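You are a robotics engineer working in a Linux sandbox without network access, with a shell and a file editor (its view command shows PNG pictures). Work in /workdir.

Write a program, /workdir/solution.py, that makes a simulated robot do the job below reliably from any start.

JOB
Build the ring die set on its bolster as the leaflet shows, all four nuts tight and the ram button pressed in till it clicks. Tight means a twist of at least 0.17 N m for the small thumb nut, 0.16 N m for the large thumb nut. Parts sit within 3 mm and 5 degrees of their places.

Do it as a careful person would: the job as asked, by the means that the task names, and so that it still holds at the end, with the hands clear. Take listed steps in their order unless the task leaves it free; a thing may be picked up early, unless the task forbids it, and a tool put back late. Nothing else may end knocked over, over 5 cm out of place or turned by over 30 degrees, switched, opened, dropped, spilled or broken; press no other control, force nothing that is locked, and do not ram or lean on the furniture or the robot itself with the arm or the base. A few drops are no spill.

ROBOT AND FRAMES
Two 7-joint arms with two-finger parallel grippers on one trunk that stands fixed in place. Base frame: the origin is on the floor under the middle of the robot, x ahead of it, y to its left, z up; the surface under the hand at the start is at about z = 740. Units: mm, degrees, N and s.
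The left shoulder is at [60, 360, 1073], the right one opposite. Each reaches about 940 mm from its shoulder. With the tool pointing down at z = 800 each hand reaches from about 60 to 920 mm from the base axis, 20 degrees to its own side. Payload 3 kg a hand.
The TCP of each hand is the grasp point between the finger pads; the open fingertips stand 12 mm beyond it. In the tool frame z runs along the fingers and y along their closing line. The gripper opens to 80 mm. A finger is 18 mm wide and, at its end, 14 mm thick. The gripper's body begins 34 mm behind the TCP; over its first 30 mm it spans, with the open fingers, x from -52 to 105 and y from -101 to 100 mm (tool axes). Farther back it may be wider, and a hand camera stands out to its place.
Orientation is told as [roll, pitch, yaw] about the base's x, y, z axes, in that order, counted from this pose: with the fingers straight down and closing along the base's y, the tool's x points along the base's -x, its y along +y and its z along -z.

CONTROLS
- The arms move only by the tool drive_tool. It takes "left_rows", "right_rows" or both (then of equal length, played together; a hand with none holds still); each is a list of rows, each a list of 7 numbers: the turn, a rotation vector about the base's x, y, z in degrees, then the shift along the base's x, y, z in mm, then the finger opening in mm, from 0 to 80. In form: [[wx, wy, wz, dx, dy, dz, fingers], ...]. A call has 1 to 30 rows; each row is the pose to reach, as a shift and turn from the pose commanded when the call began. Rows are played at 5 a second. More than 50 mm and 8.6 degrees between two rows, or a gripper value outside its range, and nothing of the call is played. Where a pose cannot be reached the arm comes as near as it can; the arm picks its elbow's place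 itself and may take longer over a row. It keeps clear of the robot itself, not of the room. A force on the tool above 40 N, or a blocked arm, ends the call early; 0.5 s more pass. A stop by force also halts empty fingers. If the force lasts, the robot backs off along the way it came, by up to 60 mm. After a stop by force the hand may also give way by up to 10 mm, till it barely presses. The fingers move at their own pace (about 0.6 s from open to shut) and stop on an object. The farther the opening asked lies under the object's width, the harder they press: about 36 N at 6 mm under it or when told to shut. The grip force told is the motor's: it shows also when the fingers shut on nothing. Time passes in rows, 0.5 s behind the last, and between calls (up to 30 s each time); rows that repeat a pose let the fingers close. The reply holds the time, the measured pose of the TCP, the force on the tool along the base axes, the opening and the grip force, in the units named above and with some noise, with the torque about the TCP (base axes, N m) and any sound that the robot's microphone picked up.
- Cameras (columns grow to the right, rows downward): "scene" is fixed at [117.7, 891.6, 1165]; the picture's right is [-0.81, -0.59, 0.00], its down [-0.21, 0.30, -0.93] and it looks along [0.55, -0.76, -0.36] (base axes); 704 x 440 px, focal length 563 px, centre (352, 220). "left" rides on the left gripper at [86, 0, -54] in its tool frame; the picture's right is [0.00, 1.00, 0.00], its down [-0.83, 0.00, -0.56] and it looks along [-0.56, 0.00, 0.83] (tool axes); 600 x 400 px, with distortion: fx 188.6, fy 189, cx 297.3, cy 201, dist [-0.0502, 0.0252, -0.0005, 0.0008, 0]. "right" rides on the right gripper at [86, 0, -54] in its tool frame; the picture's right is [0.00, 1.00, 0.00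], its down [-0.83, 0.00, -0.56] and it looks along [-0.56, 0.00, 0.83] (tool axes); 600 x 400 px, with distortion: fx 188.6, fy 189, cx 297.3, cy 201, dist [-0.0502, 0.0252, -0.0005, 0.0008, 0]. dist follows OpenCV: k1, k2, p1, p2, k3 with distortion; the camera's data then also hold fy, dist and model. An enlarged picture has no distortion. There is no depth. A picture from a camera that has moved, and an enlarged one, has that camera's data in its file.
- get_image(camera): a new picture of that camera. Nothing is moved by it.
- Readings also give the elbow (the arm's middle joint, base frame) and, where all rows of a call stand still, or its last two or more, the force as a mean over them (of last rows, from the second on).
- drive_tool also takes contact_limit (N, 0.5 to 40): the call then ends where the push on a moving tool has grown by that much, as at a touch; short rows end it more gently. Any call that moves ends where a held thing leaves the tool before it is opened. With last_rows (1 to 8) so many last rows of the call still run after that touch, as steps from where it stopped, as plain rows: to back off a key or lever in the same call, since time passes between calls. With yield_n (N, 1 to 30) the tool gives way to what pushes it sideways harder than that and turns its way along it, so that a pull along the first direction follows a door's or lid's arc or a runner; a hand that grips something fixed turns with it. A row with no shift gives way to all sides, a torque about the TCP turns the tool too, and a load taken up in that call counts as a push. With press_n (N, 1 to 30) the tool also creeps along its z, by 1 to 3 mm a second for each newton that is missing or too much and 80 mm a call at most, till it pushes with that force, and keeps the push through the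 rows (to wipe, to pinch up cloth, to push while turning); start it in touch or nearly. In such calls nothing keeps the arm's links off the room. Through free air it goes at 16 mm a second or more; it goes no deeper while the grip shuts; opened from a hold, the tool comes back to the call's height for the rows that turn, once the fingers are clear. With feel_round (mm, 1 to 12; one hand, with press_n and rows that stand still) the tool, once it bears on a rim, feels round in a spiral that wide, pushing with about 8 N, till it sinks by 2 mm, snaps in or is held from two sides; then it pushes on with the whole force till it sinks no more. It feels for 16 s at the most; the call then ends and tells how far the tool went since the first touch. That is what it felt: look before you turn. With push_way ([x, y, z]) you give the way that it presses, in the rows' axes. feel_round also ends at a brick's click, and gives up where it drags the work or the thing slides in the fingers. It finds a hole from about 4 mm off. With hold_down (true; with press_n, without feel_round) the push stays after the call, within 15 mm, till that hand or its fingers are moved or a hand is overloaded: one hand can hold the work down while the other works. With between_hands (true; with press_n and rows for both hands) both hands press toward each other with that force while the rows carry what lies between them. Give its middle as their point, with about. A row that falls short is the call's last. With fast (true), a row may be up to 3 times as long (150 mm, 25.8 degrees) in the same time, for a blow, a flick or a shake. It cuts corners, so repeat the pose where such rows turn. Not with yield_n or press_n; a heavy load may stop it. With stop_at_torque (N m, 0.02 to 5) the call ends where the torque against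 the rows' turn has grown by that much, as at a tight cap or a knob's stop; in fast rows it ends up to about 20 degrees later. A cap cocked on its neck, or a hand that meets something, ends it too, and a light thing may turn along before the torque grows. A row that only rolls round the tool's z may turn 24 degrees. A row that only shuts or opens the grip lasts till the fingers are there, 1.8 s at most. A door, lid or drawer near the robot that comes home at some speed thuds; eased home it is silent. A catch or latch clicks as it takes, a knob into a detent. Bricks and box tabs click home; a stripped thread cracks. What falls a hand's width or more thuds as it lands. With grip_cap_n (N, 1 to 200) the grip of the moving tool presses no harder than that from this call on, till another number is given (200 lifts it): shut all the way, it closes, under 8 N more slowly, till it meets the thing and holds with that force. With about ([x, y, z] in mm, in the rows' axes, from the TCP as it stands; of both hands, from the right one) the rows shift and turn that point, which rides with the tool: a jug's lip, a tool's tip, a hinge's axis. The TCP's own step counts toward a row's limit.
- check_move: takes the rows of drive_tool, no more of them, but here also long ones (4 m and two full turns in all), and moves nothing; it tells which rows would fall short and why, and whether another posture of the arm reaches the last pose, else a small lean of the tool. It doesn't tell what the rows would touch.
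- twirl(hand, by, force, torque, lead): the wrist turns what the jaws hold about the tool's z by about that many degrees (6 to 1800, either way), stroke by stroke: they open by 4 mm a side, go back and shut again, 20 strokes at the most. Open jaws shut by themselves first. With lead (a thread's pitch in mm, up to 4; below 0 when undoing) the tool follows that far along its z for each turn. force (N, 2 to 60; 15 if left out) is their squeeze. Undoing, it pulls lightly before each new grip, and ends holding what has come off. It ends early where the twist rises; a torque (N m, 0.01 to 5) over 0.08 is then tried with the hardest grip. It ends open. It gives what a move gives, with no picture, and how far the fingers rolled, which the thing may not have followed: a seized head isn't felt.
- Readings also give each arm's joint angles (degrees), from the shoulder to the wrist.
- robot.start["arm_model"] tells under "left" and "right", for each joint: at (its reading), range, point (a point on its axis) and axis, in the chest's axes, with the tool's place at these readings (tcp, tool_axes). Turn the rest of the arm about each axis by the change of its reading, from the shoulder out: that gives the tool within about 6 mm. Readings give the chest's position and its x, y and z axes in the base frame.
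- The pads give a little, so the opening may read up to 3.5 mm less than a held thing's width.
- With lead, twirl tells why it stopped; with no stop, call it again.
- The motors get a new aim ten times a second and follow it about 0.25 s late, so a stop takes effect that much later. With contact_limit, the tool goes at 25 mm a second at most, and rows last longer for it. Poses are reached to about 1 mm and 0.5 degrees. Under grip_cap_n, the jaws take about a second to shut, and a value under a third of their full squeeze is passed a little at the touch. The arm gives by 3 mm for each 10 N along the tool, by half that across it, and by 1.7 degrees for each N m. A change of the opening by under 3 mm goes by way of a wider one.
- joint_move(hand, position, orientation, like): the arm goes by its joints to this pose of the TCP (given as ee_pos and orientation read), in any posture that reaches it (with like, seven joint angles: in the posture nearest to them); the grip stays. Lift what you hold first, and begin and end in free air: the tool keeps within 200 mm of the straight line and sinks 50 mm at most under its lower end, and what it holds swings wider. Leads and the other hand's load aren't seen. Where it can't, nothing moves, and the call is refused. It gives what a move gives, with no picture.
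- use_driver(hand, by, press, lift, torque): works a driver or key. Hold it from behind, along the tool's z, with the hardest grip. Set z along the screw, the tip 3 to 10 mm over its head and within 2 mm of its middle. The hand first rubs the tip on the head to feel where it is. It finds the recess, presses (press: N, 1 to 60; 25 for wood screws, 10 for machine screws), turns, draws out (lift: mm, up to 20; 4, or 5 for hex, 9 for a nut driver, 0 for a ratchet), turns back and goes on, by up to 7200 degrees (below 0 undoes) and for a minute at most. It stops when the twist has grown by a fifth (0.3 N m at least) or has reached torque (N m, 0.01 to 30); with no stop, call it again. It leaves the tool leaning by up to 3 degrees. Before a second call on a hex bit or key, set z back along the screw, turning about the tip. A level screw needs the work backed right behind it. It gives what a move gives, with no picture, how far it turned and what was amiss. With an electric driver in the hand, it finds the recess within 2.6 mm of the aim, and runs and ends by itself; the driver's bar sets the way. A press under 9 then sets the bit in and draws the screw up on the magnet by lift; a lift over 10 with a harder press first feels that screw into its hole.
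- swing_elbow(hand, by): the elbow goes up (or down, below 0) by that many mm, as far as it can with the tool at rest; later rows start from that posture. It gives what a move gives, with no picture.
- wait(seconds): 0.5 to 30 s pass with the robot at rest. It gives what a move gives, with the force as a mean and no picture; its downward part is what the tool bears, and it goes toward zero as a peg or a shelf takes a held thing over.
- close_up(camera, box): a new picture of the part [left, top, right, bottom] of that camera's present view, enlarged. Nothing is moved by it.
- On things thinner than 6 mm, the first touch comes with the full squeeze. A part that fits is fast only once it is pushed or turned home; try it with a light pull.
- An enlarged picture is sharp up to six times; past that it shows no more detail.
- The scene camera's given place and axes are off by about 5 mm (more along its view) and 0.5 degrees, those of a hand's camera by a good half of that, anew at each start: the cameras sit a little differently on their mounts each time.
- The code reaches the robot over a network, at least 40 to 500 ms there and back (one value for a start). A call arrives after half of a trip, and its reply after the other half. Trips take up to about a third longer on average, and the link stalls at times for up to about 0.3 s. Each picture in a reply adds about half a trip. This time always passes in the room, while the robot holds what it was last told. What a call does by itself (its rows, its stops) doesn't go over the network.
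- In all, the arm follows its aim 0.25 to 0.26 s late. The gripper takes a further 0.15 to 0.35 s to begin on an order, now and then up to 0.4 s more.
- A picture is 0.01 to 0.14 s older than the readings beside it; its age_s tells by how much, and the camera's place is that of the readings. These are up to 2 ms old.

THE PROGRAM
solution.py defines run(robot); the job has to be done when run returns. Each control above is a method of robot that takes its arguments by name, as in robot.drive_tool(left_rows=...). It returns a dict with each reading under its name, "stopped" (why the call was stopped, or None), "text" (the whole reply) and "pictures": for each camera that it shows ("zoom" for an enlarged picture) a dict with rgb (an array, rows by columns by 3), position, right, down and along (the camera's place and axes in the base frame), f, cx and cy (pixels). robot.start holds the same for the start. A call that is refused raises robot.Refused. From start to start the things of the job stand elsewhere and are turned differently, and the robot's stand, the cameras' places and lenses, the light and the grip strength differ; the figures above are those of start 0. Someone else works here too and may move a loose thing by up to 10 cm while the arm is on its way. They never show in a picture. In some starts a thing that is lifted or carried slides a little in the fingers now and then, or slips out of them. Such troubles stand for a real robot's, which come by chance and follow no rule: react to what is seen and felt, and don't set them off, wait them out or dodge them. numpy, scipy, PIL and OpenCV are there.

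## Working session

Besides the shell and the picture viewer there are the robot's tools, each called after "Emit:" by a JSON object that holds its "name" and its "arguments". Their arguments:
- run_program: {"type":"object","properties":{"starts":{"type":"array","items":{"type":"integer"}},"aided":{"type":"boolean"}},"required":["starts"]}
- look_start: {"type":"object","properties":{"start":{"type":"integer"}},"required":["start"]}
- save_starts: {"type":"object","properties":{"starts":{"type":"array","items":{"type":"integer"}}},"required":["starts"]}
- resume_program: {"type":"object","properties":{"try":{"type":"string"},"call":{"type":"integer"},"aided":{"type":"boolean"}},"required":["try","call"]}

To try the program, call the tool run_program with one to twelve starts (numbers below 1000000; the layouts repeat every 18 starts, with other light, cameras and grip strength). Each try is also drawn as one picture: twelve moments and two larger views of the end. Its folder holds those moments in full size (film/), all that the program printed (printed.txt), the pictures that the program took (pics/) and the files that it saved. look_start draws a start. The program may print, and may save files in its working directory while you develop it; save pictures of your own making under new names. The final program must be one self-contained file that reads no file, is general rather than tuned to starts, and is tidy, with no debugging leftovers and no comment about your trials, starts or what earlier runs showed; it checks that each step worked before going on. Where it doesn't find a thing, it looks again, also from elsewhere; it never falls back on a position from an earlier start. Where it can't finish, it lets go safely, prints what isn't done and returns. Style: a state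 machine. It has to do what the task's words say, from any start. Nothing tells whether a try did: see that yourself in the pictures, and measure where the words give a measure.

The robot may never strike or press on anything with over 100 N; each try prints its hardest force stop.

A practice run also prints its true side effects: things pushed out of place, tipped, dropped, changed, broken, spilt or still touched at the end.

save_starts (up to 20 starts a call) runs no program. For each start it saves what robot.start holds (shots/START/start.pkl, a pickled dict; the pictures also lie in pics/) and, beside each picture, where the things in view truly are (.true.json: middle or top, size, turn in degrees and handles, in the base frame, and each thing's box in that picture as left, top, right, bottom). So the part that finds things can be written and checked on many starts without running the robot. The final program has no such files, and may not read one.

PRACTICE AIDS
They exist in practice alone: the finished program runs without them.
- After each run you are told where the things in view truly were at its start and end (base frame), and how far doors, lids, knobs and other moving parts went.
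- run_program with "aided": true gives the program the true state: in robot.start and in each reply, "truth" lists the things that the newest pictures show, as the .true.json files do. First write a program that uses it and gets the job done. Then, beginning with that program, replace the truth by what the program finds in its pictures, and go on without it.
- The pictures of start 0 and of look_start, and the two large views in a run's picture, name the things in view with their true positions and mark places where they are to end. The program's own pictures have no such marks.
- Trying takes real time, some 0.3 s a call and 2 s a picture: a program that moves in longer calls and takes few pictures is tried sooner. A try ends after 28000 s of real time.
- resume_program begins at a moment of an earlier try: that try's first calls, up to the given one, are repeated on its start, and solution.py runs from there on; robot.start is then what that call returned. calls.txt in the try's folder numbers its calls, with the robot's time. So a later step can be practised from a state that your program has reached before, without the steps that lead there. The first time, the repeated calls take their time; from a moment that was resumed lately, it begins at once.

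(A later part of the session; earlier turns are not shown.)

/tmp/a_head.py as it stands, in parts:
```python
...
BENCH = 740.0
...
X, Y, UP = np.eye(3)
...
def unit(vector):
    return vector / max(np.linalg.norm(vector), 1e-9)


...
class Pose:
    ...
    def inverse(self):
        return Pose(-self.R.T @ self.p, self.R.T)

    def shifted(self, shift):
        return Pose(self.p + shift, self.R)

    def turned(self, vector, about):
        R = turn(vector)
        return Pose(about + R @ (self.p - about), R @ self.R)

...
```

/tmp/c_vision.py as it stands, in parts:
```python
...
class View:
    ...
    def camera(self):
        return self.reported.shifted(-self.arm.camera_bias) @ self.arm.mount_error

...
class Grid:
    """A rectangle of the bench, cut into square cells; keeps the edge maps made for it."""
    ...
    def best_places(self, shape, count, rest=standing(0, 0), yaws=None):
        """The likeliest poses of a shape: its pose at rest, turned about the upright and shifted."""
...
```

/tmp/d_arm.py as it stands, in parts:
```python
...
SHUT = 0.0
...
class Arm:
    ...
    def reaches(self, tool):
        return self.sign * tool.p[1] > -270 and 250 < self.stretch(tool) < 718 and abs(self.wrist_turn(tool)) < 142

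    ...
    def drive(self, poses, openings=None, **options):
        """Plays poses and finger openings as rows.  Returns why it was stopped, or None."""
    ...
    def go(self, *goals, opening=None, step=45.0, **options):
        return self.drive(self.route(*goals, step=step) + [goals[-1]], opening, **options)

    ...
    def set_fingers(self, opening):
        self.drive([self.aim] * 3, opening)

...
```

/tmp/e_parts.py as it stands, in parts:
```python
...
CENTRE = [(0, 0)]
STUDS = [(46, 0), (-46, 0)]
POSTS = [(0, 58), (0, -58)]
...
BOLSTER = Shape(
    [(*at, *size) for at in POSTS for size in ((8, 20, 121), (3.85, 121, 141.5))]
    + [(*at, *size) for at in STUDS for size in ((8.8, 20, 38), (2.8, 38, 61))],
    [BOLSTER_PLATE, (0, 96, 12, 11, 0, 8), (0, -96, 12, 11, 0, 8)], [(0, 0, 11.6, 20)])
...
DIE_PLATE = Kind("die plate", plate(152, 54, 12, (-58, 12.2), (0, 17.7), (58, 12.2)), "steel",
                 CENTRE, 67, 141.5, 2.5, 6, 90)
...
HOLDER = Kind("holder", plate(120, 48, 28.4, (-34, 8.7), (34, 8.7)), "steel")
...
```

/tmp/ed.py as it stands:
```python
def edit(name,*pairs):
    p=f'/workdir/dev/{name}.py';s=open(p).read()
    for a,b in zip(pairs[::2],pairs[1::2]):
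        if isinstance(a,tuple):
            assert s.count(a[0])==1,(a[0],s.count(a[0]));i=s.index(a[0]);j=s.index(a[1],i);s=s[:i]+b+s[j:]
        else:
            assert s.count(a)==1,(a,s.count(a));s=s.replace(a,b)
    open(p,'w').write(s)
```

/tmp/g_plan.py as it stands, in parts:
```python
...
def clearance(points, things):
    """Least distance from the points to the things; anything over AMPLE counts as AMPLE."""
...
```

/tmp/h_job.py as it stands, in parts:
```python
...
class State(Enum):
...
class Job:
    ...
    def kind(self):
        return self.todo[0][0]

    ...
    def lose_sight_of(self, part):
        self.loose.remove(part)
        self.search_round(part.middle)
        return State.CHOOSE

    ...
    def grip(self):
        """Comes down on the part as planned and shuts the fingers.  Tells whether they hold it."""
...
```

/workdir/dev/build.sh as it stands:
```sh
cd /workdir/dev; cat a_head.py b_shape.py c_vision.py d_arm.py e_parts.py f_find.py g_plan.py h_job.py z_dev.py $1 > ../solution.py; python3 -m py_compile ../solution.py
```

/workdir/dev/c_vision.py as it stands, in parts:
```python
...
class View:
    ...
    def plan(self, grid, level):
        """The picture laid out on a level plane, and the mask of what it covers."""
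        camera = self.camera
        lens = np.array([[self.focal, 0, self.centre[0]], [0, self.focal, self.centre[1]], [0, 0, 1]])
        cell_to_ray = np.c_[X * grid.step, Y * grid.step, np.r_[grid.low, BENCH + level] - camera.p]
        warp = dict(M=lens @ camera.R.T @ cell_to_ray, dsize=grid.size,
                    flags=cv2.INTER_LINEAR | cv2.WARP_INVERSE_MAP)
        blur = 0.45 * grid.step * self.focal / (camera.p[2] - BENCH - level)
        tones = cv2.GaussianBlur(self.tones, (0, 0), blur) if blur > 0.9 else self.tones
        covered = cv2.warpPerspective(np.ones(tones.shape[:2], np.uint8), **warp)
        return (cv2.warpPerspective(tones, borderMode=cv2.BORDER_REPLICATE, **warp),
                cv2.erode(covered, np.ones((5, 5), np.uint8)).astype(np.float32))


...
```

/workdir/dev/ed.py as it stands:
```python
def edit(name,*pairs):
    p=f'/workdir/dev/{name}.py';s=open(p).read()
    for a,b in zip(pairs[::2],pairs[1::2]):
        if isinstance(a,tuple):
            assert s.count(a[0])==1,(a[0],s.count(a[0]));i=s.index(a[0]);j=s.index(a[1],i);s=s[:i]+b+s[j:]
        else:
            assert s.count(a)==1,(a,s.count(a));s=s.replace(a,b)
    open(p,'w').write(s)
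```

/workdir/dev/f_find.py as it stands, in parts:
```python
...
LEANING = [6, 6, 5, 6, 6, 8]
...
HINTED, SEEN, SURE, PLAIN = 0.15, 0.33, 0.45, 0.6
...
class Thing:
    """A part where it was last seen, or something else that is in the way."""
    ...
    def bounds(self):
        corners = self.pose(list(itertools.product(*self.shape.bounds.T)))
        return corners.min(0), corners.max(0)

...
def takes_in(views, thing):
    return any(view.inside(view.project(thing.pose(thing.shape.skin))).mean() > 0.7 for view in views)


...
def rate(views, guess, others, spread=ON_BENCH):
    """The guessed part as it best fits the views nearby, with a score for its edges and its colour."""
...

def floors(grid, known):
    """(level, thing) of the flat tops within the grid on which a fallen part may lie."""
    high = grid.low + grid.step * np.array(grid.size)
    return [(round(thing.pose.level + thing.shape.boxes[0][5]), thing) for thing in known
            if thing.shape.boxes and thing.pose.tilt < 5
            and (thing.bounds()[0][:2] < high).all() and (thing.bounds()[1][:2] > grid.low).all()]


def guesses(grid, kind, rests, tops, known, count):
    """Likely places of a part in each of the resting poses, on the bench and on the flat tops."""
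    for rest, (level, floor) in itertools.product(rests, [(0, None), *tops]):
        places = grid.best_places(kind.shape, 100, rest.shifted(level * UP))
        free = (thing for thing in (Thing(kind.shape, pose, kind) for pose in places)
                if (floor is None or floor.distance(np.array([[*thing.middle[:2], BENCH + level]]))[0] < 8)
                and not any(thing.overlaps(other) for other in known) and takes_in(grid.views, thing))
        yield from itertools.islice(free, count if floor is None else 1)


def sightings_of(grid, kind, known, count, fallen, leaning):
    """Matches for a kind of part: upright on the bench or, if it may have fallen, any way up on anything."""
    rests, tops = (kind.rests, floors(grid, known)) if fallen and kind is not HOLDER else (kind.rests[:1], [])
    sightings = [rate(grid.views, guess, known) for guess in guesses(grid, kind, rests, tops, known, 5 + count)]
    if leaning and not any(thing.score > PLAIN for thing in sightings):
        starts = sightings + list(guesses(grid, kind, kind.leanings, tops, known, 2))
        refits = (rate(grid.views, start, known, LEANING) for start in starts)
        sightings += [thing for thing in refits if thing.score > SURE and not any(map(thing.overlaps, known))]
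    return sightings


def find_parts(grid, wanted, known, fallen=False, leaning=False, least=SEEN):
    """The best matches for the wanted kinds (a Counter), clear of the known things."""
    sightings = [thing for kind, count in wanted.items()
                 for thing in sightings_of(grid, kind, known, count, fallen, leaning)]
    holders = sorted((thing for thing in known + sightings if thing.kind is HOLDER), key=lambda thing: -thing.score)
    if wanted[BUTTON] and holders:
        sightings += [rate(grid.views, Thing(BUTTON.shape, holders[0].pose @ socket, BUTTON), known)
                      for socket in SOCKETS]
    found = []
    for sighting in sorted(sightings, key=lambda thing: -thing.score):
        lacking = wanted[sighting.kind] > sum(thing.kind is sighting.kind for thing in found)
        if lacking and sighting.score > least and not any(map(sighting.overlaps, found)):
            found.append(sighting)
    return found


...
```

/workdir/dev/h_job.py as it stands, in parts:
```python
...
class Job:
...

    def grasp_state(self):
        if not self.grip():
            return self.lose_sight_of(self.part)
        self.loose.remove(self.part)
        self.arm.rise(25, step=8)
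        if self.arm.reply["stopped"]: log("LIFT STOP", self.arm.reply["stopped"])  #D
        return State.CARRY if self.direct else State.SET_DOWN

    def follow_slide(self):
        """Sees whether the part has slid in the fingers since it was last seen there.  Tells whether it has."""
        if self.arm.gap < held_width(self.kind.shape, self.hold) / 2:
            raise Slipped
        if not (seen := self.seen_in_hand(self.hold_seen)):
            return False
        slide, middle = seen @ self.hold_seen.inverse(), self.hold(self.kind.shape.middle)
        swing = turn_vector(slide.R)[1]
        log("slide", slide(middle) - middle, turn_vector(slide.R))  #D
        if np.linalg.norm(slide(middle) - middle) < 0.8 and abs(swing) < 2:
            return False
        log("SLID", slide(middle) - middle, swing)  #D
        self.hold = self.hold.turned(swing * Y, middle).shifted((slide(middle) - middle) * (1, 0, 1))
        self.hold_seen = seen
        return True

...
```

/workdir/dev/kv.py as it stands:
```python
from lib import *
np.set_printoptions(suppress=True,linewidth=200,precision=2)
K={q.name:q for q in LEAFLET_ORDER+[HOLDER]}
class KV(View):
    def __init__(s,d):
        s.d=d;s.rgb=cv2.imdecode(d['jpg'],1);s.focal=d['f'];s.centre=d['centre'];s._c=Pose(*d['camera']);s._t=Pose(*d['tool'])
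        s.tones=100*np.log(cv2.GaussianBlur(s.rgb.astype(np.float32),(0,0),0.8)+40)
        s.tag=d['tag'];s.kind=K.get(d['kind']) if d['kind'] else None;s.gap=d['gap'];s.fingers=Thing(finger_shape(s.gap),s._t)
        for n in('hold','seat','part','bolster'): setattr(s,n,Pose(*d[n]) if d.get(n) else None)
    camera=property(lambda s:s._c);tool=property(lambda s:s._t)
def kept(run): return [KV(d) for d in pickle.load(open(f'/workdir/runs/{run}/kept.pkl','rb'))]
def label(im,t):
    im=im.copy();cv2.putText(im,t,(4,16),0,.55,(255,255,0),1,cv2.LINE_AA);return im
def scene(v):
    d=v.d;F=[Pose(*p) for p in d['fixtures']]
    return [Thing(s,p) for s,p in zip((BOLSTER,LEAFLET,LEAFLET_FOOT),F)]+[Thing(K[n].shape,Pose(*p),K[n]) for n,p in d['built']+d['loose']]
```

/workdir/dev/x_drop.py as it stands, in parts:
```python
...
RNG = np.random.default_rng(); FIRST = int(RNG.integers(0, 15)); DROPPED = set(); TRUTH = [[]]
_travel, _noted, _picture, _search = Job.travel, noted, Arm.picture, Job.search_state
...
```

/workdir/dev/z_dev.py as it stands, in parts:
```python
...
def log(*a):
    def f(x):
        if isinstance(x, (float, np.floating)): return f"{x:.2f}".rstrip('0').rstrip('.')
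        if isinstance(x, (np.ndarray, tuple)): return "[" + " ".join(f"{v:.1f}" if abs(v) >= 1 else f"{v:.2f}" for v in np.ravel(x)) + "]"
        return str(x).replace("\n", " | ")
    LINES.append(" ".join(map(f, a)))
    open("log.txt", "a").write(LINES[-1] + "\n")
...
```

```bash
cd /workdir/dev; cat x_drop.py; cat t6.py; grep -c SLIP ../runs/0{13,14,15,16,17,18,22}_start*/log.txt 2>/dev/null | grep -v ":0"; ls ../runs | tr '\n' ' '
```

```text
# practice only: lets go of parts near the seat to try the recovery
RNG = np.random.default_rng(); FIRST = int(RNG.integers(0, 15)); DROPPED = set(); TRUTH = [[]]
_travel, _noted, _picture, _search = Job.travel, noted, Arm.picture, Job.search_state
def travel(self, arm, goal, opening=None):
    n = 19 - len(self.todo)
    if self.hold is not None and arm is self.arm and self.direct and n >= FIRST and n not in DROPPED and np.linalg.norm(((goal @ self.hold).p - self.seat.p)[:2]) < 2:
        DROPPED.add(n)
        poses = plan_route(arm, goal, arm.gap, self.things(), self.hold(self.kind.shape.skin), 62)
        if poses:
            want = 0 if RNG.random() < .25 else RNG.uniform(0, 110)
            d = [np.linalg.norm(((q @ self.hold).p - self.seat.p)[:2]) for q in poses]
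            i = next(i for i, x in enumerate(d) if x <= want + 1)
            if want == 0: arm.drive(poses + [goal]); arm.drive([goal] * 3, arm.gap + 6)
            else:
                i = max(0, i - 3)
                if i > 20: arm.drive(poses[:i - 8]); poses = poses[i - 8:]; i = 8
                rest = poses[i:i + 5]
                arm.drive(poses[:i] + rest, [SHUT] * i + [arm.gap + 6] * len(rest))
            log("DROP", self.kind.name, "want", want, "rel", self.bolster.inverse()((arm.pose @ self.hold).p))
            arm.set_fingers(SHUT)
            raise Slipped
    return _travel(self, arm, goal, opening)
def picture(self, box):
    reply = self.robot.close_up(camera=self.side, box=[int(round(v)) for v in box])
    t = reply.get("truth"); TRUTH[0] = t if isinstance(t, list) else (t or {}).get("things", [])
    job = JOB[0]
    if job.todo and 19 - len(job.todo) in DROPPED and job.hold is None:
        for t in TRUTH[0]:
            if t["name"] == job.kind.name and tuple(t["centre"]) not in TOLD:
                TOLD.add(tuple(t["centre"])); log("TRUE", t["name"], np.array(t["centre"]), "rel", job.bolster.inverse()(t["centre"]), "tilt", t.get("tilt"), "yaw", t.get("yaw"), t.get("foot_top_z"))
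    return View(reply["pictures"]["zoom"], self)
TOLD, JOB = set(), [None]
def tighten_state(self):
    self.fastened = True; self.hold = None
    return State.RELEASE
Job.travel, Arm.picture, Job.tighten_state = travel, picture, tighten_state
for k in (SMALL_NUT, LARGE_NUT): k.true_level = k.level
_check = Job.check_state
def check_state(self):
    if self.kind.pitch and self.fastened:
        self.built.append(Thing(self.kind.shape, self.seat.shifted(7 * UP), self.kind)); del self.todo[0]
        self.fastened, self.missed, self.tries, self.surveys = False, [], 0, 0
        return State.CHOOSE
    return _check(self)
Job.check_state = check_state
MOST_SURVEYS = 1
def run(robot):
    job = JOB[0] = Job(robot); log("FIRST", FIRST)
    try: job.run()
    finally: dump(job)
# dry run of the state machine with a perfect fake robot and no vision
import lib
from lib import *
np.set_printoptions(suppress=True,linewidth=200,precision=1)
class Refused(Exception): pass
class Fake:
    Refused=Refused
    def __init__(s,k):
        s.start=pickle.load(open(f'../shots/{k}/start.pkl','rb'));s.r={k:v for k,v in s.start.items() if k!='pictures'};s.rows=0;s.calls=0
        s.P={a:Pose(s.r[a+'_ee_pos'],Rotation.from_euler('xyz',s.r[a+'_orientation'],degrees=True).as_matrix()@FINGERS_DOWN) for a in('left','right')}
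    def check_move(s,**k): return dict(text='every row is in reach')
    def drive_tool(s,left_rows=None,right_rows=None,**o):
        a='left' if left_rows else 'right';rows=left_rows or right_rows;assert 1<=len(rows)<=30;P0=last=s.P[a];s.rows+=len(rows);s.calls+=1
        for r in rows:
            P=Pose(P0.p+r[3:6],turn(r[:3])@P0.R);sw=turn_vector(P.R@last.R.T);d=np.linalg.norm(P.p-last.p)
            assert d<=50 and 0<=r[6]<=80 and (np.linalg.norm(sw)<=8.6 or np.linalg.norm(sw)<=24 and d<.1 and np.linalg.norm(np.cross(sw,P.axis))<.1),(sw,d);last=P
        j=s.job;stopped=None
        if 'contact_limit' in o and j.hold is not None and j.direct and j.kind.pitch: P=P.shifted(UP*(j.kind.level+5.5-(P@j.hold).level))
        s.P[a]=P;s.r[a+'_ee_pos']=P.p;s.r[a+'_orientation']=Rotation.from_matrix(P.R@FINGERS_DOWN).as_euler('xyz',degrees=True)
        g=rows[-1][6];s.r[a+'_finger_gap']=g if g>0 or not j.pick or j.pick.hold is None else held_width(j.kind.shape,j.pick.hold)-.8
        s.r[a+'_moment']=[0,0,.3*(g==0)];s.r['time']+=len(rows)*.2+.7;s.r['stopped']=stopped;s.r['heard']='snap' if 'contact_limit' in o else ''
        return dict(s.r)
class DV:
    def __init__(s,a): s.camera=a.pose@a.mount
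Arm.look=lambda a,p:DV(a)
lib.rate=lambda v,g,o:replace(g,score=.8)
lib.find_on_pin=lambda v,k,s,o:Thing(k.shape,s,k,.8)
lib.keep=lambda *a:None
VERB=os.environ.get('V')
def log(*a):
    if VERB: print(*[np.round(x,1) if isinstance(x,(np.ndarray,float,tuple)) else x for x in a])
    elif a[0]=='hover' and (not a[3] or a[5]>12): print(f'[{J[0].kind.name} {a[1][0]} direct {a[3]} cost {a[5]:.0f} lean {a[9]:.0f} room {a[-1][0]:.0f},{a[-1][1]:.0f}]',end=' ')
    elif a[0]=='spot': print(f'[spot {a[1][:2].round()} lean {a[5]:.0f} tilt {a[7]:.0f}]',end=' ')
    elif a[0]=='slide path': print('[slide',a[1],round(a[2]),a[5],']',end=' ')
    elif a[0] in('TRAVEL','TROUBLE'): print('!!!',J[0].kind.name,a,end=' ')
    elif a[0]=='arc': print('arc',round(a[1][0]-a[1][1]),a[2],round(a[3][0]-a[3][1]),end=' ')
lib.log=log;lib.print=lambda *a:None;J=[None]
class Dry(Job):
    def seen_in_hand(s,e): return e
    def put_down(s):
        hold=s.hold;arm=s.arm;d=arm.drive;box=[]
        def spy(poses,openings=None,**k):
            if len(poses)==6 and openings is not None: box.append(arm.pose@hold)
            return d(poses,openings,**k)
        arm.drive=spy;place=Job.put_down(s);del arm.drive;P=box[0];sh=s.kind.shape;t=sh.settles[round(P.tilt)]
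        yaw=heading(P.R[:,0]) if sh.boxes else heading(P.axis)
        s.next=Thing(sh,Pose((*place(sh.middle)[:2],0),turn(UP*yaw))@sh.grounded(turn(Y*t)),s.kind);return place
    def lose_sight_of(s,p):
        s.next=p;return Job.lose_sight_of(s,p)
    def search_state(s):
        if getattr(s,'next',None) is None: raise Trouble('lacking')
        s.view_of(circle_points(*s.next.middle[:2],NEAR,750,20)[0],170,[]);s.loose.append(s.next);s.next=None;return State.CHOOSE
    def survey_state(s): return State.CHOOSE
def setup(k):
    R=Fake(k);L=pickle.load(open(f'lay{k}.pkl','rb'));job=J[0]=R.job=Dry(R)
    job.bolster=Pose(*L['bol']);leaflet=Pose(*L['leaflet'])
    job.fixtures=[Thing(BOLSTER,job.bolster),Thing(LEAFLET,leaflet),Thing(LEAFLET_FOOT,leaflet@LEAFLET_STAND.inverse())]
    K={q.name:q for q in LEAFLET_ORDER+[HOLDER]}
    job.loose=[Thing(K[n].shape,Pose(p,R_),K[n]) for n,p,R_ in L['parts']]
    if k==17 and len(job.loose)<20: job.loose.append(Thing(ROD.shape,standing(959,-308),ROD))
    places=np.array([t.pose.p[:2] for t in job.fixtures[:1]+job.loose]);job.free_area=np.array([places.min(0),places.max(0)])
    return job,R
if __name__=='__main__':
  for k in map(int,sys.argv[1:]):
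    job,R=setup(k);t0=time.time();print('L',k,end=' ')
    if os.environ.get('FALL'):
        rng=np.random.default_rng(k)
        for t in job.loose:
            if t.shape.cylinders and t.kind is not BUTTON and rng.random()<.35:
                rest=t.kind.rests[rng.integers(1,len(t.kind.rests))];t.pose=Pose((*t.pose.p[:2],0),turn(UP*rng.uniform(0,360)))@rest
    job.run()
    print('| left',len(job.todo),'calls',R.calls,'t',round(R.r['time']),'cpu',round(time.time()-t0),flush=True)
../runs/022_start360/log.txt:1
../runs/022_start362/log.txt:1
../runs/022_start364/log.txt:3
../runs/022_start367/log.txt:1
002_start0 003_start0 004_start0 005_start0 006_start0 008_start0 008_start18 009_start0 010_start1 011_start0 011_start1 011_start10 011_start11 011_start2 011_start3 011_start4 011_start5 011_start6 011_start7 011_start8 011_start9 012_start11 012_start12 012_start13 012_start14 012_start15 012_start16 012_start17 013_start0 013_start1 013_start3 014_start1 015_start1 016_start1 017_start1 018_start11 018_start6 019_start180 019_start181 019_start183 019_start185 019_start186 019_start191 019_start193 019_start197 020_start181 021_start198 021_start199 021_start200 021_start201 021_start202 021_start205 021_start206 021_start207 021_start208 021_start210 021_start212 021_start213 022_start360 022_start361 022_start362 022_start363 022_start364 022_start365 022_start366 022_start367 022_start368 022_start371 022_start373 022_start377 023_start368 024_start368 025_start360 025_start364 025_start367 025_start368 026_start367 026_start368 026_start371 026_start373 
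```

```bash
cd /workdir/dev; cat > /tmp/e.py <<'E'
from ed import edit
edit('f_find',('def floors(','def guesses('),'''def within(grid, things):
    high = grid.low + grid.step * np.array(grid.size)
    return [thing for thing in things
            if (thing.bounds()[0][:2] < high).all() and (thing.bounds()[1][:2] > grid.low).all()]


def floors(grid, known):
    """(level, thing) of the flat tops within the grid on which a fallen part may lie."""
    return [(round(thing.pose.level + thing.shape.boxes[0][5]), thing) for thing in within(grid, known)
            if thing.shape.boxes and thing.pose.tilt < 5]


''',('def sightings_of(','def find_parts('),'''def perched(grid, kind, known):
    """Clear matches for a part that hangs on a pin or lies across things, at any height."""
    highest = min(BOLSTER.height, max((thing.top for thing in within(grid, known)), default=0))
    for rest, level in itertools.product(kind.rests + kind.leanings, np.arange(8, highest, 12)):
        for pose in grid.best_places(kind.shape, 1 if kind.shape.boxes else 3, rest.shifted(level * UP)):
            seen = rate(grid.views, Thing(kind.shape, pose, kind), known, LEANING)
            if seen.score > PLAIN and clearance(seen.pose(kind.shape.skin), known) < 2 and takes_in(grid.views, seen):
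                yield seen


def sightings_of(grid, kind, known, count, fallen, leaning):
    """Matches for a kind of part: upright on the bench or, if it may have fallen, any way up on anything."""
    rests, tops = (kind.rests, floors(grid, known)) if fallen and kind is not HOLDER else (kind.rests[:1], [])
    sightings = [rate(grid.views, guess, known) for guess in guesses(grid, kind, rests, tops, known, 5 + count)]
    if leaning and not any(thing.score > PLAIN for thing in sightings):
        starts = sightings + list(guesses(grid, kind, kind.leanings, tops, known, 2))
        refits = [rate(grid.views, start, known, LEANING) for start in starts] + list(perched(grid, kind, known))
        sightings += [thing for thing in refits if thing.score > SURE and not any(map(thing.overlaps, known))]
    return sightings


''')
edit('h_job',('    def grasp_state(','    def follow_slide'),'''    def square_on_pin(self):
        """Levels a gripped part that hangs askew on a pin, so that it can be drawn off."""
        arm, shape, pose = self.arm, self.kind.shape, self.part.pose
        pins = self.bolster([(*at, 0) for at in CENTRE + STUDS + POSTS])
        for pin, (x, y, radius, _) in itertools.product(pins, shape.rims):
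            hole = pose((x, y, shape.height / 2))
            if 1 < pose.tilt < 45 and np.linalg.norm((hole - pin)[:2]) < radius and hole[2] > BENCH + 20:
                square = pose.turned(unit(np.cross(pose.axis, UP)) * pose.tilt, hole)
                rise = (pose(shape.skin) - square(shape.skin))[:, 2].max()
                square = square.shifted(np.r_[(pin - hole)[:2], rise])
                arm.go(square @ self.hold.inverse(), step=4, contact_limit=10)
                log("SQUARED", pose.tilt, rise, arm.reply["stopped"], arm.force)  #D
                return

    def grasp_state(self):
        if not self.grip():
            return self.lose_sight_of(self.part)
        self.loose.remove(self.part)
        self.square_on_pin()
        self.arm.rise(25, step=8)
        if self.arm.reply["stopped"]: log("LIFT STOP", self.arm.reply["stopped"])  #D
        return State.CARRY if self.direct else State.SET_DOWN

''')
E
./r /tmp/e.py; sh build.sh; (./r t9.py 022_start360 > /tmp/o1 2>&1 &); ./r t9.py 021_start198 021_start199 021_start200 > /tmp/o2 2>&1 & sleep 500; cat /tmp/o1 /tmp/o2 | cut -c1-250
```

```text
360 65 [664. 188.] die plate old [] -> plate [665. 194. 780.] t28 0.77; | true  81s
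360 200 [664. 188.] die plate old ['0.34', '0.19'] -> plate [873. 361. 753.] t0 0.34; plate [610. 135. 766.] t0 0.25; plate [576. -34. 746.] t0 0.19; | true  3s
360 65 [873. 361.] die plate old [] -> | true  71s
360 65 [576. -34.] die plate old [] -> | true  82s
360 65 [ 386. -507.] die plate old [] -> | true  9s
360 65 [ 385. -589.] die plate old [] -> | true  10s
360 65 [ 733. -259.] die plate old [] -> | true  27s
360 65 [1052. -273.] die plate old [] -> | true  10s
198 cocked pressure pad placed 0.13 -> [665. 135. 782.] 20 0.18 | true  [523.0 3.0 745.0] tilt 180 yaw 30 20s
198 65 [664. 136.] pressure pad old [] -> | true  [523.0 3.0 745.0] tilt 180 yaw 30 41s
198 200 [664. 136.] pressure pad old ['0.62'] -> e pad [523.   3. 745.] t0 0.62; | true  [523.0 3.0 745.0] tilt 180 yaw 30 7s
198 65 [523.   3.] pressure pad old ['0.78'] -> e pad [523.   3. 745.] t0 0.77; | true  [523.0 3.0 745.0] tilt 180 yaw 30 3s
198 cocked clamp strap placed 0.33 -> [663. 137. 795.] 13 0.73 | true  [664.0 137.0 795.0] tilt 14 yaw -88 5s
198 65 [628. 135.] clamp strap old [] -> | true  [664.0 137.0 795.0] tilt 14 yaw -88 64s
198 200 [628. 135.] clamp strap old [] -> strap [647. 312. 756.] t0 0.25; | true  [664.0 137.0 795.0] tilt 14 yaw -88 2s
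199 65 [465. -47.] core rod old ['0.68'] -> e rod [465. -46. 770.] t0 0.68; | true  3s
199 cocked die spring placed 0.13 -> [616.  27. 894.] 18 0.17 | true  [615.0 143.0 781.0] tilt 0 yaw 95 31s
```

```bash
cd /workdir/dev; pkill -f t9.py; cat > /tmp/e.py <<'E'
from ed import edit
edit('c_vision','''        self.views, self.low, self.step = views, np.array(low, float), step
        self.size = tuple(fft.next_fast_len(int(n)) for n in (np.array(high) - low) / step)
''','''        self.views, self.low, self.high, self.step = views, np.array(low, float), np.array(high, float), step
        self.size = tuple(fft.next_fast_len(int(n)) for n in (self.high - self.low) / step)
''')
edit('f_find','''    high = grid.low + grid.step * np.array(grid.size)
    return [thing for thing in things
            if (thing.bounds()[0][:2] < high).all() and''','''    return [thing for thing in things
            if (thing.bounds()[0][:2] < grid.high).all() and''','''    for rest, level in itertools.product(kind.rests + kind.leanings, np.arange(8, highest, 12)):
        for pose in grid.best''','''    coarse = Grid(grid.views, grid.low, grid.high, 1.6)
    for rest, level in itertools.product(kind.rests + kind.leanings, np.arange(8, highest, 12)):
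        for pose in coarse.best''')
E
./r /tmp/e.py; sh build.sh; grep -h "^DROP\|^TROUBLE\|^END" ../runs/021_*/log.txt | cut -c1-110 | head -70; (./r t9.py 022_start360 021_start201 021_start202 021_start205 021_start206 021_start207 > /tmp/o1 2>&1 &); ./r t9.py 021_start199 021_start200 021_start208 021_start210 021_start212 021_start213 > /tmp/o2 2>&1 & sleep 560; cat /tmp/o1 /tmp/o2 | cut -c1-250
```

```text
DROP pressure pad want 11.67 rel [0.41 0.44 181.5]
DROP lower punch want 0 rel [0.18 -0.37 103.0]
DROP clamp strap want 0 rel [-0.23 -0.43 103.8]
TROUBLE State.SEARCH the clamp strap is not to be seen
END clamp strap, small thumb nut, small thumb nut, die spring, die spring, guide bush, guide bush, die plate, 
DROP die spring want 68.09 rel [-12.1 -98.2 182.8]
DROP guide bush want 0 rel [-1.4 -56.8 150.1]
DROP die plate want 12.18 rel [2.0 0.25 183.0]
DROP ring die want 48.88 rel [6.4 -25.0 181.8]
DROP stop collar want 106.27 rel [56.8 3.8 183.8]
DROP stop collar want 17.89 rel [0.00 -60.1 180.2]
TROUBLE State.SLIDE the stop collar cannot be gripped where it is
END stop collar, top plate, large thumb nut, large thumb nut, upper punch, ram button 1246.3
DROP die spring want 14.9 rel [-1.9 58.1 181.6]
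TROUBLE State.SEARCH the die spring is not to be seen
END die spring, guide bush, guide bush, die plate, ring die, stop collar, stop collar, top plate, large thumb 
DROP core rod want 23.91 rel [-6.2 -4.9 102.5]
DROP pressure pad want 21.26 rel [0.52 -1.1 182.0]
TROUBLE State.SEARCH the pressure pad is not to be seen
END pressure pad, lower punch, clamp strap, small thumb nut, small thumb nut, die spring, die spring, guide bu
DROP guide bush want 0 rel [-0.16 -58.5 151.4]
DROP die plate want 0 rel [0.44 0.76 151.7]
DROP ring die want 0 rel [0.54 -0.43 103.1]
TROUBLE State.SEARCH the ring die is not to be seen
END ring die, stop collar, stop collar, top plate, large thumb nut, large thumb nut, upper punch, ram button 8
DROP ring die want 28.86 rel [8.9 -0.08 141.9]
TROUBLE State.SEARCH the ring die is not to be seen
END ring die, stop collar, stop collar, top plate, large thumb nut, large thumb nut, upper punch, ram button 7
DROP pressure pad want 108.61 rel [-87.3 -8.6 143.4]
DROP lower punch want 0 rel [0.22 -0.08 103.4]
DROP clamp strap want 93.94 rel [-67.5 32.4 182.4]
TROUBLE State.SEARCH the clamp strap is not to be seen
END clamp strap, small thumb nut, small thumb nut, die spring, die spring, guide bush, guide bush, die plate, 
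DROP core rod want 79.78 rel [-55.8 -45.6 101.8]
TROUBLE State.SEARCH the core rod is not to be seen
END core rod, pressure pad, lower punch, clamp strap, small thumb nut, small thumb nut, die spring, die spring
DROP die spring want 33.3 rel [-3.8 -67.6 181.0]
DROP guide bush want 0 rel [-0.16 58.3 151.5]
DROP guide bush want 40.51 rel [-9.9 -129.8 182.1]
TROUBLE State.CARRY too many tries at the guide bush
END guide bush, die plate, ring die, stop collar, stop collar, top plate, large thumb nut, large thumb nut, up
DROP clamp strap want 41.12 rel [-23.1 -8.7 182.3]
TROUBLE State.SEARCH the clamp strap is not to be seen
END clamp strap, small thumb nut, small thumb nut, die spring, die spring, guide bush, guide bush, die plate, 
DROP clamp strap want 0 rel [0.16 0.03 102.7]
TROUBLE State.SEARCH the clamp strap is not to be seen
END clamp strap, small thumb nut, small thumb nut, die spring, die spring, guide bush, guide bush, die plate, 
DROP guide bush want 27.15 rel [2.1 49.5 182.5]
DROP guide bush want 53.11 rel [-2.8 -84.1 182.6]
DROP die plate want 56.45 rel [-14.0 36.7 182.9]
TROUBLE State.SEARCH the die plate is not to be seen
END die plate, ring die, stop collar, stop collar, top plate, large thumb nut, large thumb nut, upper punch, r
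360 65 [664. 188.] die plate old [] -> plate [665. 194. 779.] t28 0.79; | true  53s
360 200 [664. 188.] die plate old ['0.34', '0.19'] -> plate [873. 361. 753.] t0 0.34; plate [610. 135. 766.] t0 0.25; plate [576. -34. 746.] t0 0.19; | true  4s
360 65 [873. 361.] die plate old [] -> | true  46s
360 65 [576. -34.] die plate old [] -> | true  45s
360 65 [ 386. -507.] die plate old [] -> | true  8s
360 65 [ 385. -589.] die plate old [] -> | true  7s
360 65 [ 733. -259.] die plate old [] -> | true  19s
360 65 [1052. -273.] die plate old [] -> | true  11s
201 cocked core rod placed 0.21 -> [614.  83. 789.] 8 0.16 | true  [584.0 -77.0 748.0] tilt 95 yaw -120 4s
201 65 [609.  80.] core rod old [] -> | true  [584.0 -77.0 748.0] tilt 95 yaw -120 53s
201 200 [609.  80.] core rod old ['0.68', '0.45'] -> b nut [577. -93. 749.] t0 0.75; e rod [817. 203. 756.] t95 0.40; e rod [505. 218. 757.] t95 0.23; b nut [730. 119. 749.] t0 0.17; b nut [716. 139. 761.] t0 0.17; | true  [584.0 -77.0 748.0] tilt 95
201 65 [577. -93.] core rod old ['0.71', '0.59'] -> b nut [577. -93. 749.] t0 0.70; e rod [576. -71. 749.] t95 0.59; | true  [584.0 -77.0 748.0] tilt 95 yaw -120 74s
201 65 [ 577. -371.] core rod old ['0.59'] -> e rod [ 574. -368.  770.] t0 0.59; | true  [574.0 -368.0 779.0] tilt 0 yaw -152 6s
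201 65 [ 696. -272.] pressure pad old ['0.81'] -> e pad [ 604. -281.  745.] t0 0.81; | true  2s
201 cocked pressure pad placed 0.17 -> [615.  83. 831.] 28 0.33 | true  [578.0 202.0 745.0] tilt 180 yaw -143 13s
201 65 [616.  85.] pressure pad old [] -> | true  [578.0 202.0 745.0] tilt 180 yaw -143 32s
201 200 [616.  85.] pressure pad old ['0.46'] -> e pad [579. 203. 745.] t0 0.45; | true  [578.0 202.0 745.0] tilt 180 yaw -143 5s
201 65 [579. 203.] pressure pad old ['0.64'] -> e pad [578. 203. 745.] t0 0.64; | true  [578.0 202.0 745.0] tilt 180 yaw -143 3s
201 cocked pressure pad placed 0.13 -> [615.  87. 791.] 18 0.2 | true  [604.0 86.0 775.0] tilt 138 yaw -117 14s
201 200 [615.  85.] pressure pad old [] -> | true  [604.0 86.0 775.0] tilt 138 yaw -117 5s
202 cocked ring die placed 0.28 -> [614.  33. 826.] 18 0.75 | true  [614.0 33.0 825.0] tilt 16 yaw 24 10s
202 65 [616.  34.] ring die old [] -> | true  [614.0 33.0 825.0] tilt 16 yaw 24 62s
202 200 [616.  34.] ring die old ['0.41'] -> g die [ 809. -144.  760.] t71 0.41; g die [766. -76. 761.] t0 0.21; | true  [614.0 33.0 825.0] tilt 16 yaw 24 16s
199 65 [465. -47.] core rod old ['0.68'] -> e rod [465. -46. 770.] t0 0.68; | true  3s
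199 cocked die spring placed 0.13 -> [616.  27. 894.] 18 0.17 | true  [615.0 143.0 781.0] tilt 0 yaw 95 32s
Traceback (most recent call last):
  File "/workdir/dev/t9.py", line 22, in <module>
    for r in sys.argv[1:]: replay(r)
                           ~~~~~~^^^
  File "/workdir/dev/t9.py", line 20, in replay
    F=find_parts(grid,wanted,known,True,True) if r==NEAR else find_parts(grid,wanted+wanted+wanted,known,True,least=HINTED)
      ~~~~~~~~~~^^^^^^^^^^^^^^^^^^^^^^^^^^^^^
  File "<string>", line 946, in find_parts
  File "<string>", line 938, in sightings_of
  File "<string>", line 926, in perched
  File "<string>", line 334, in best_places
  File "<string>", line 317, in match
  File "<string>", line 299, in edge_spectrum
  File "<string>", line 280, in plan
cv2.error: std::bad_alloc
```

```bash
cd /workdir/dev; pkill -f t9.py; cat > /tmp/e.py <<'E'
from ed import edit
edit('c_vision','self.focal / (camera.p[2] - BENCH - level)','self.focal / max(60.0, camera.p[2] - BENCH - level)')
edit('x_drop','''        if poses:
            want''','''        if self.kind is DIE_PLATE and RNG.random() < .6:
            post = self.bolster((0, 58 * RNG.choice([-1, 1]), 0)); mid = (goal @ self.hold).p
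            g = goal.turned(UP * RNG.choice([-1, 1]) * RNG.uniform(20, 60), mid).shifted((post - mid) * (1, 1, 0) + 10 * UP)
            if arm.reaches(g):
                _travel(self, arm, g); arm.drive([g] * 3, arm.gap + 6); log("DROP", self.kind.name, "over post"); arm.set_fingers(SHUT); raise Slipped
        if poses:
            want''','FIRST = int(RNG.integers(0, 15))','FIRST = int(RNG.choice([0, 0, 3, 6, 8, 10, 10, 10, 12, 14]))')
E
./r /tmp/e.py; sh build.sh x_drop.py
```

```text
(no output)
```

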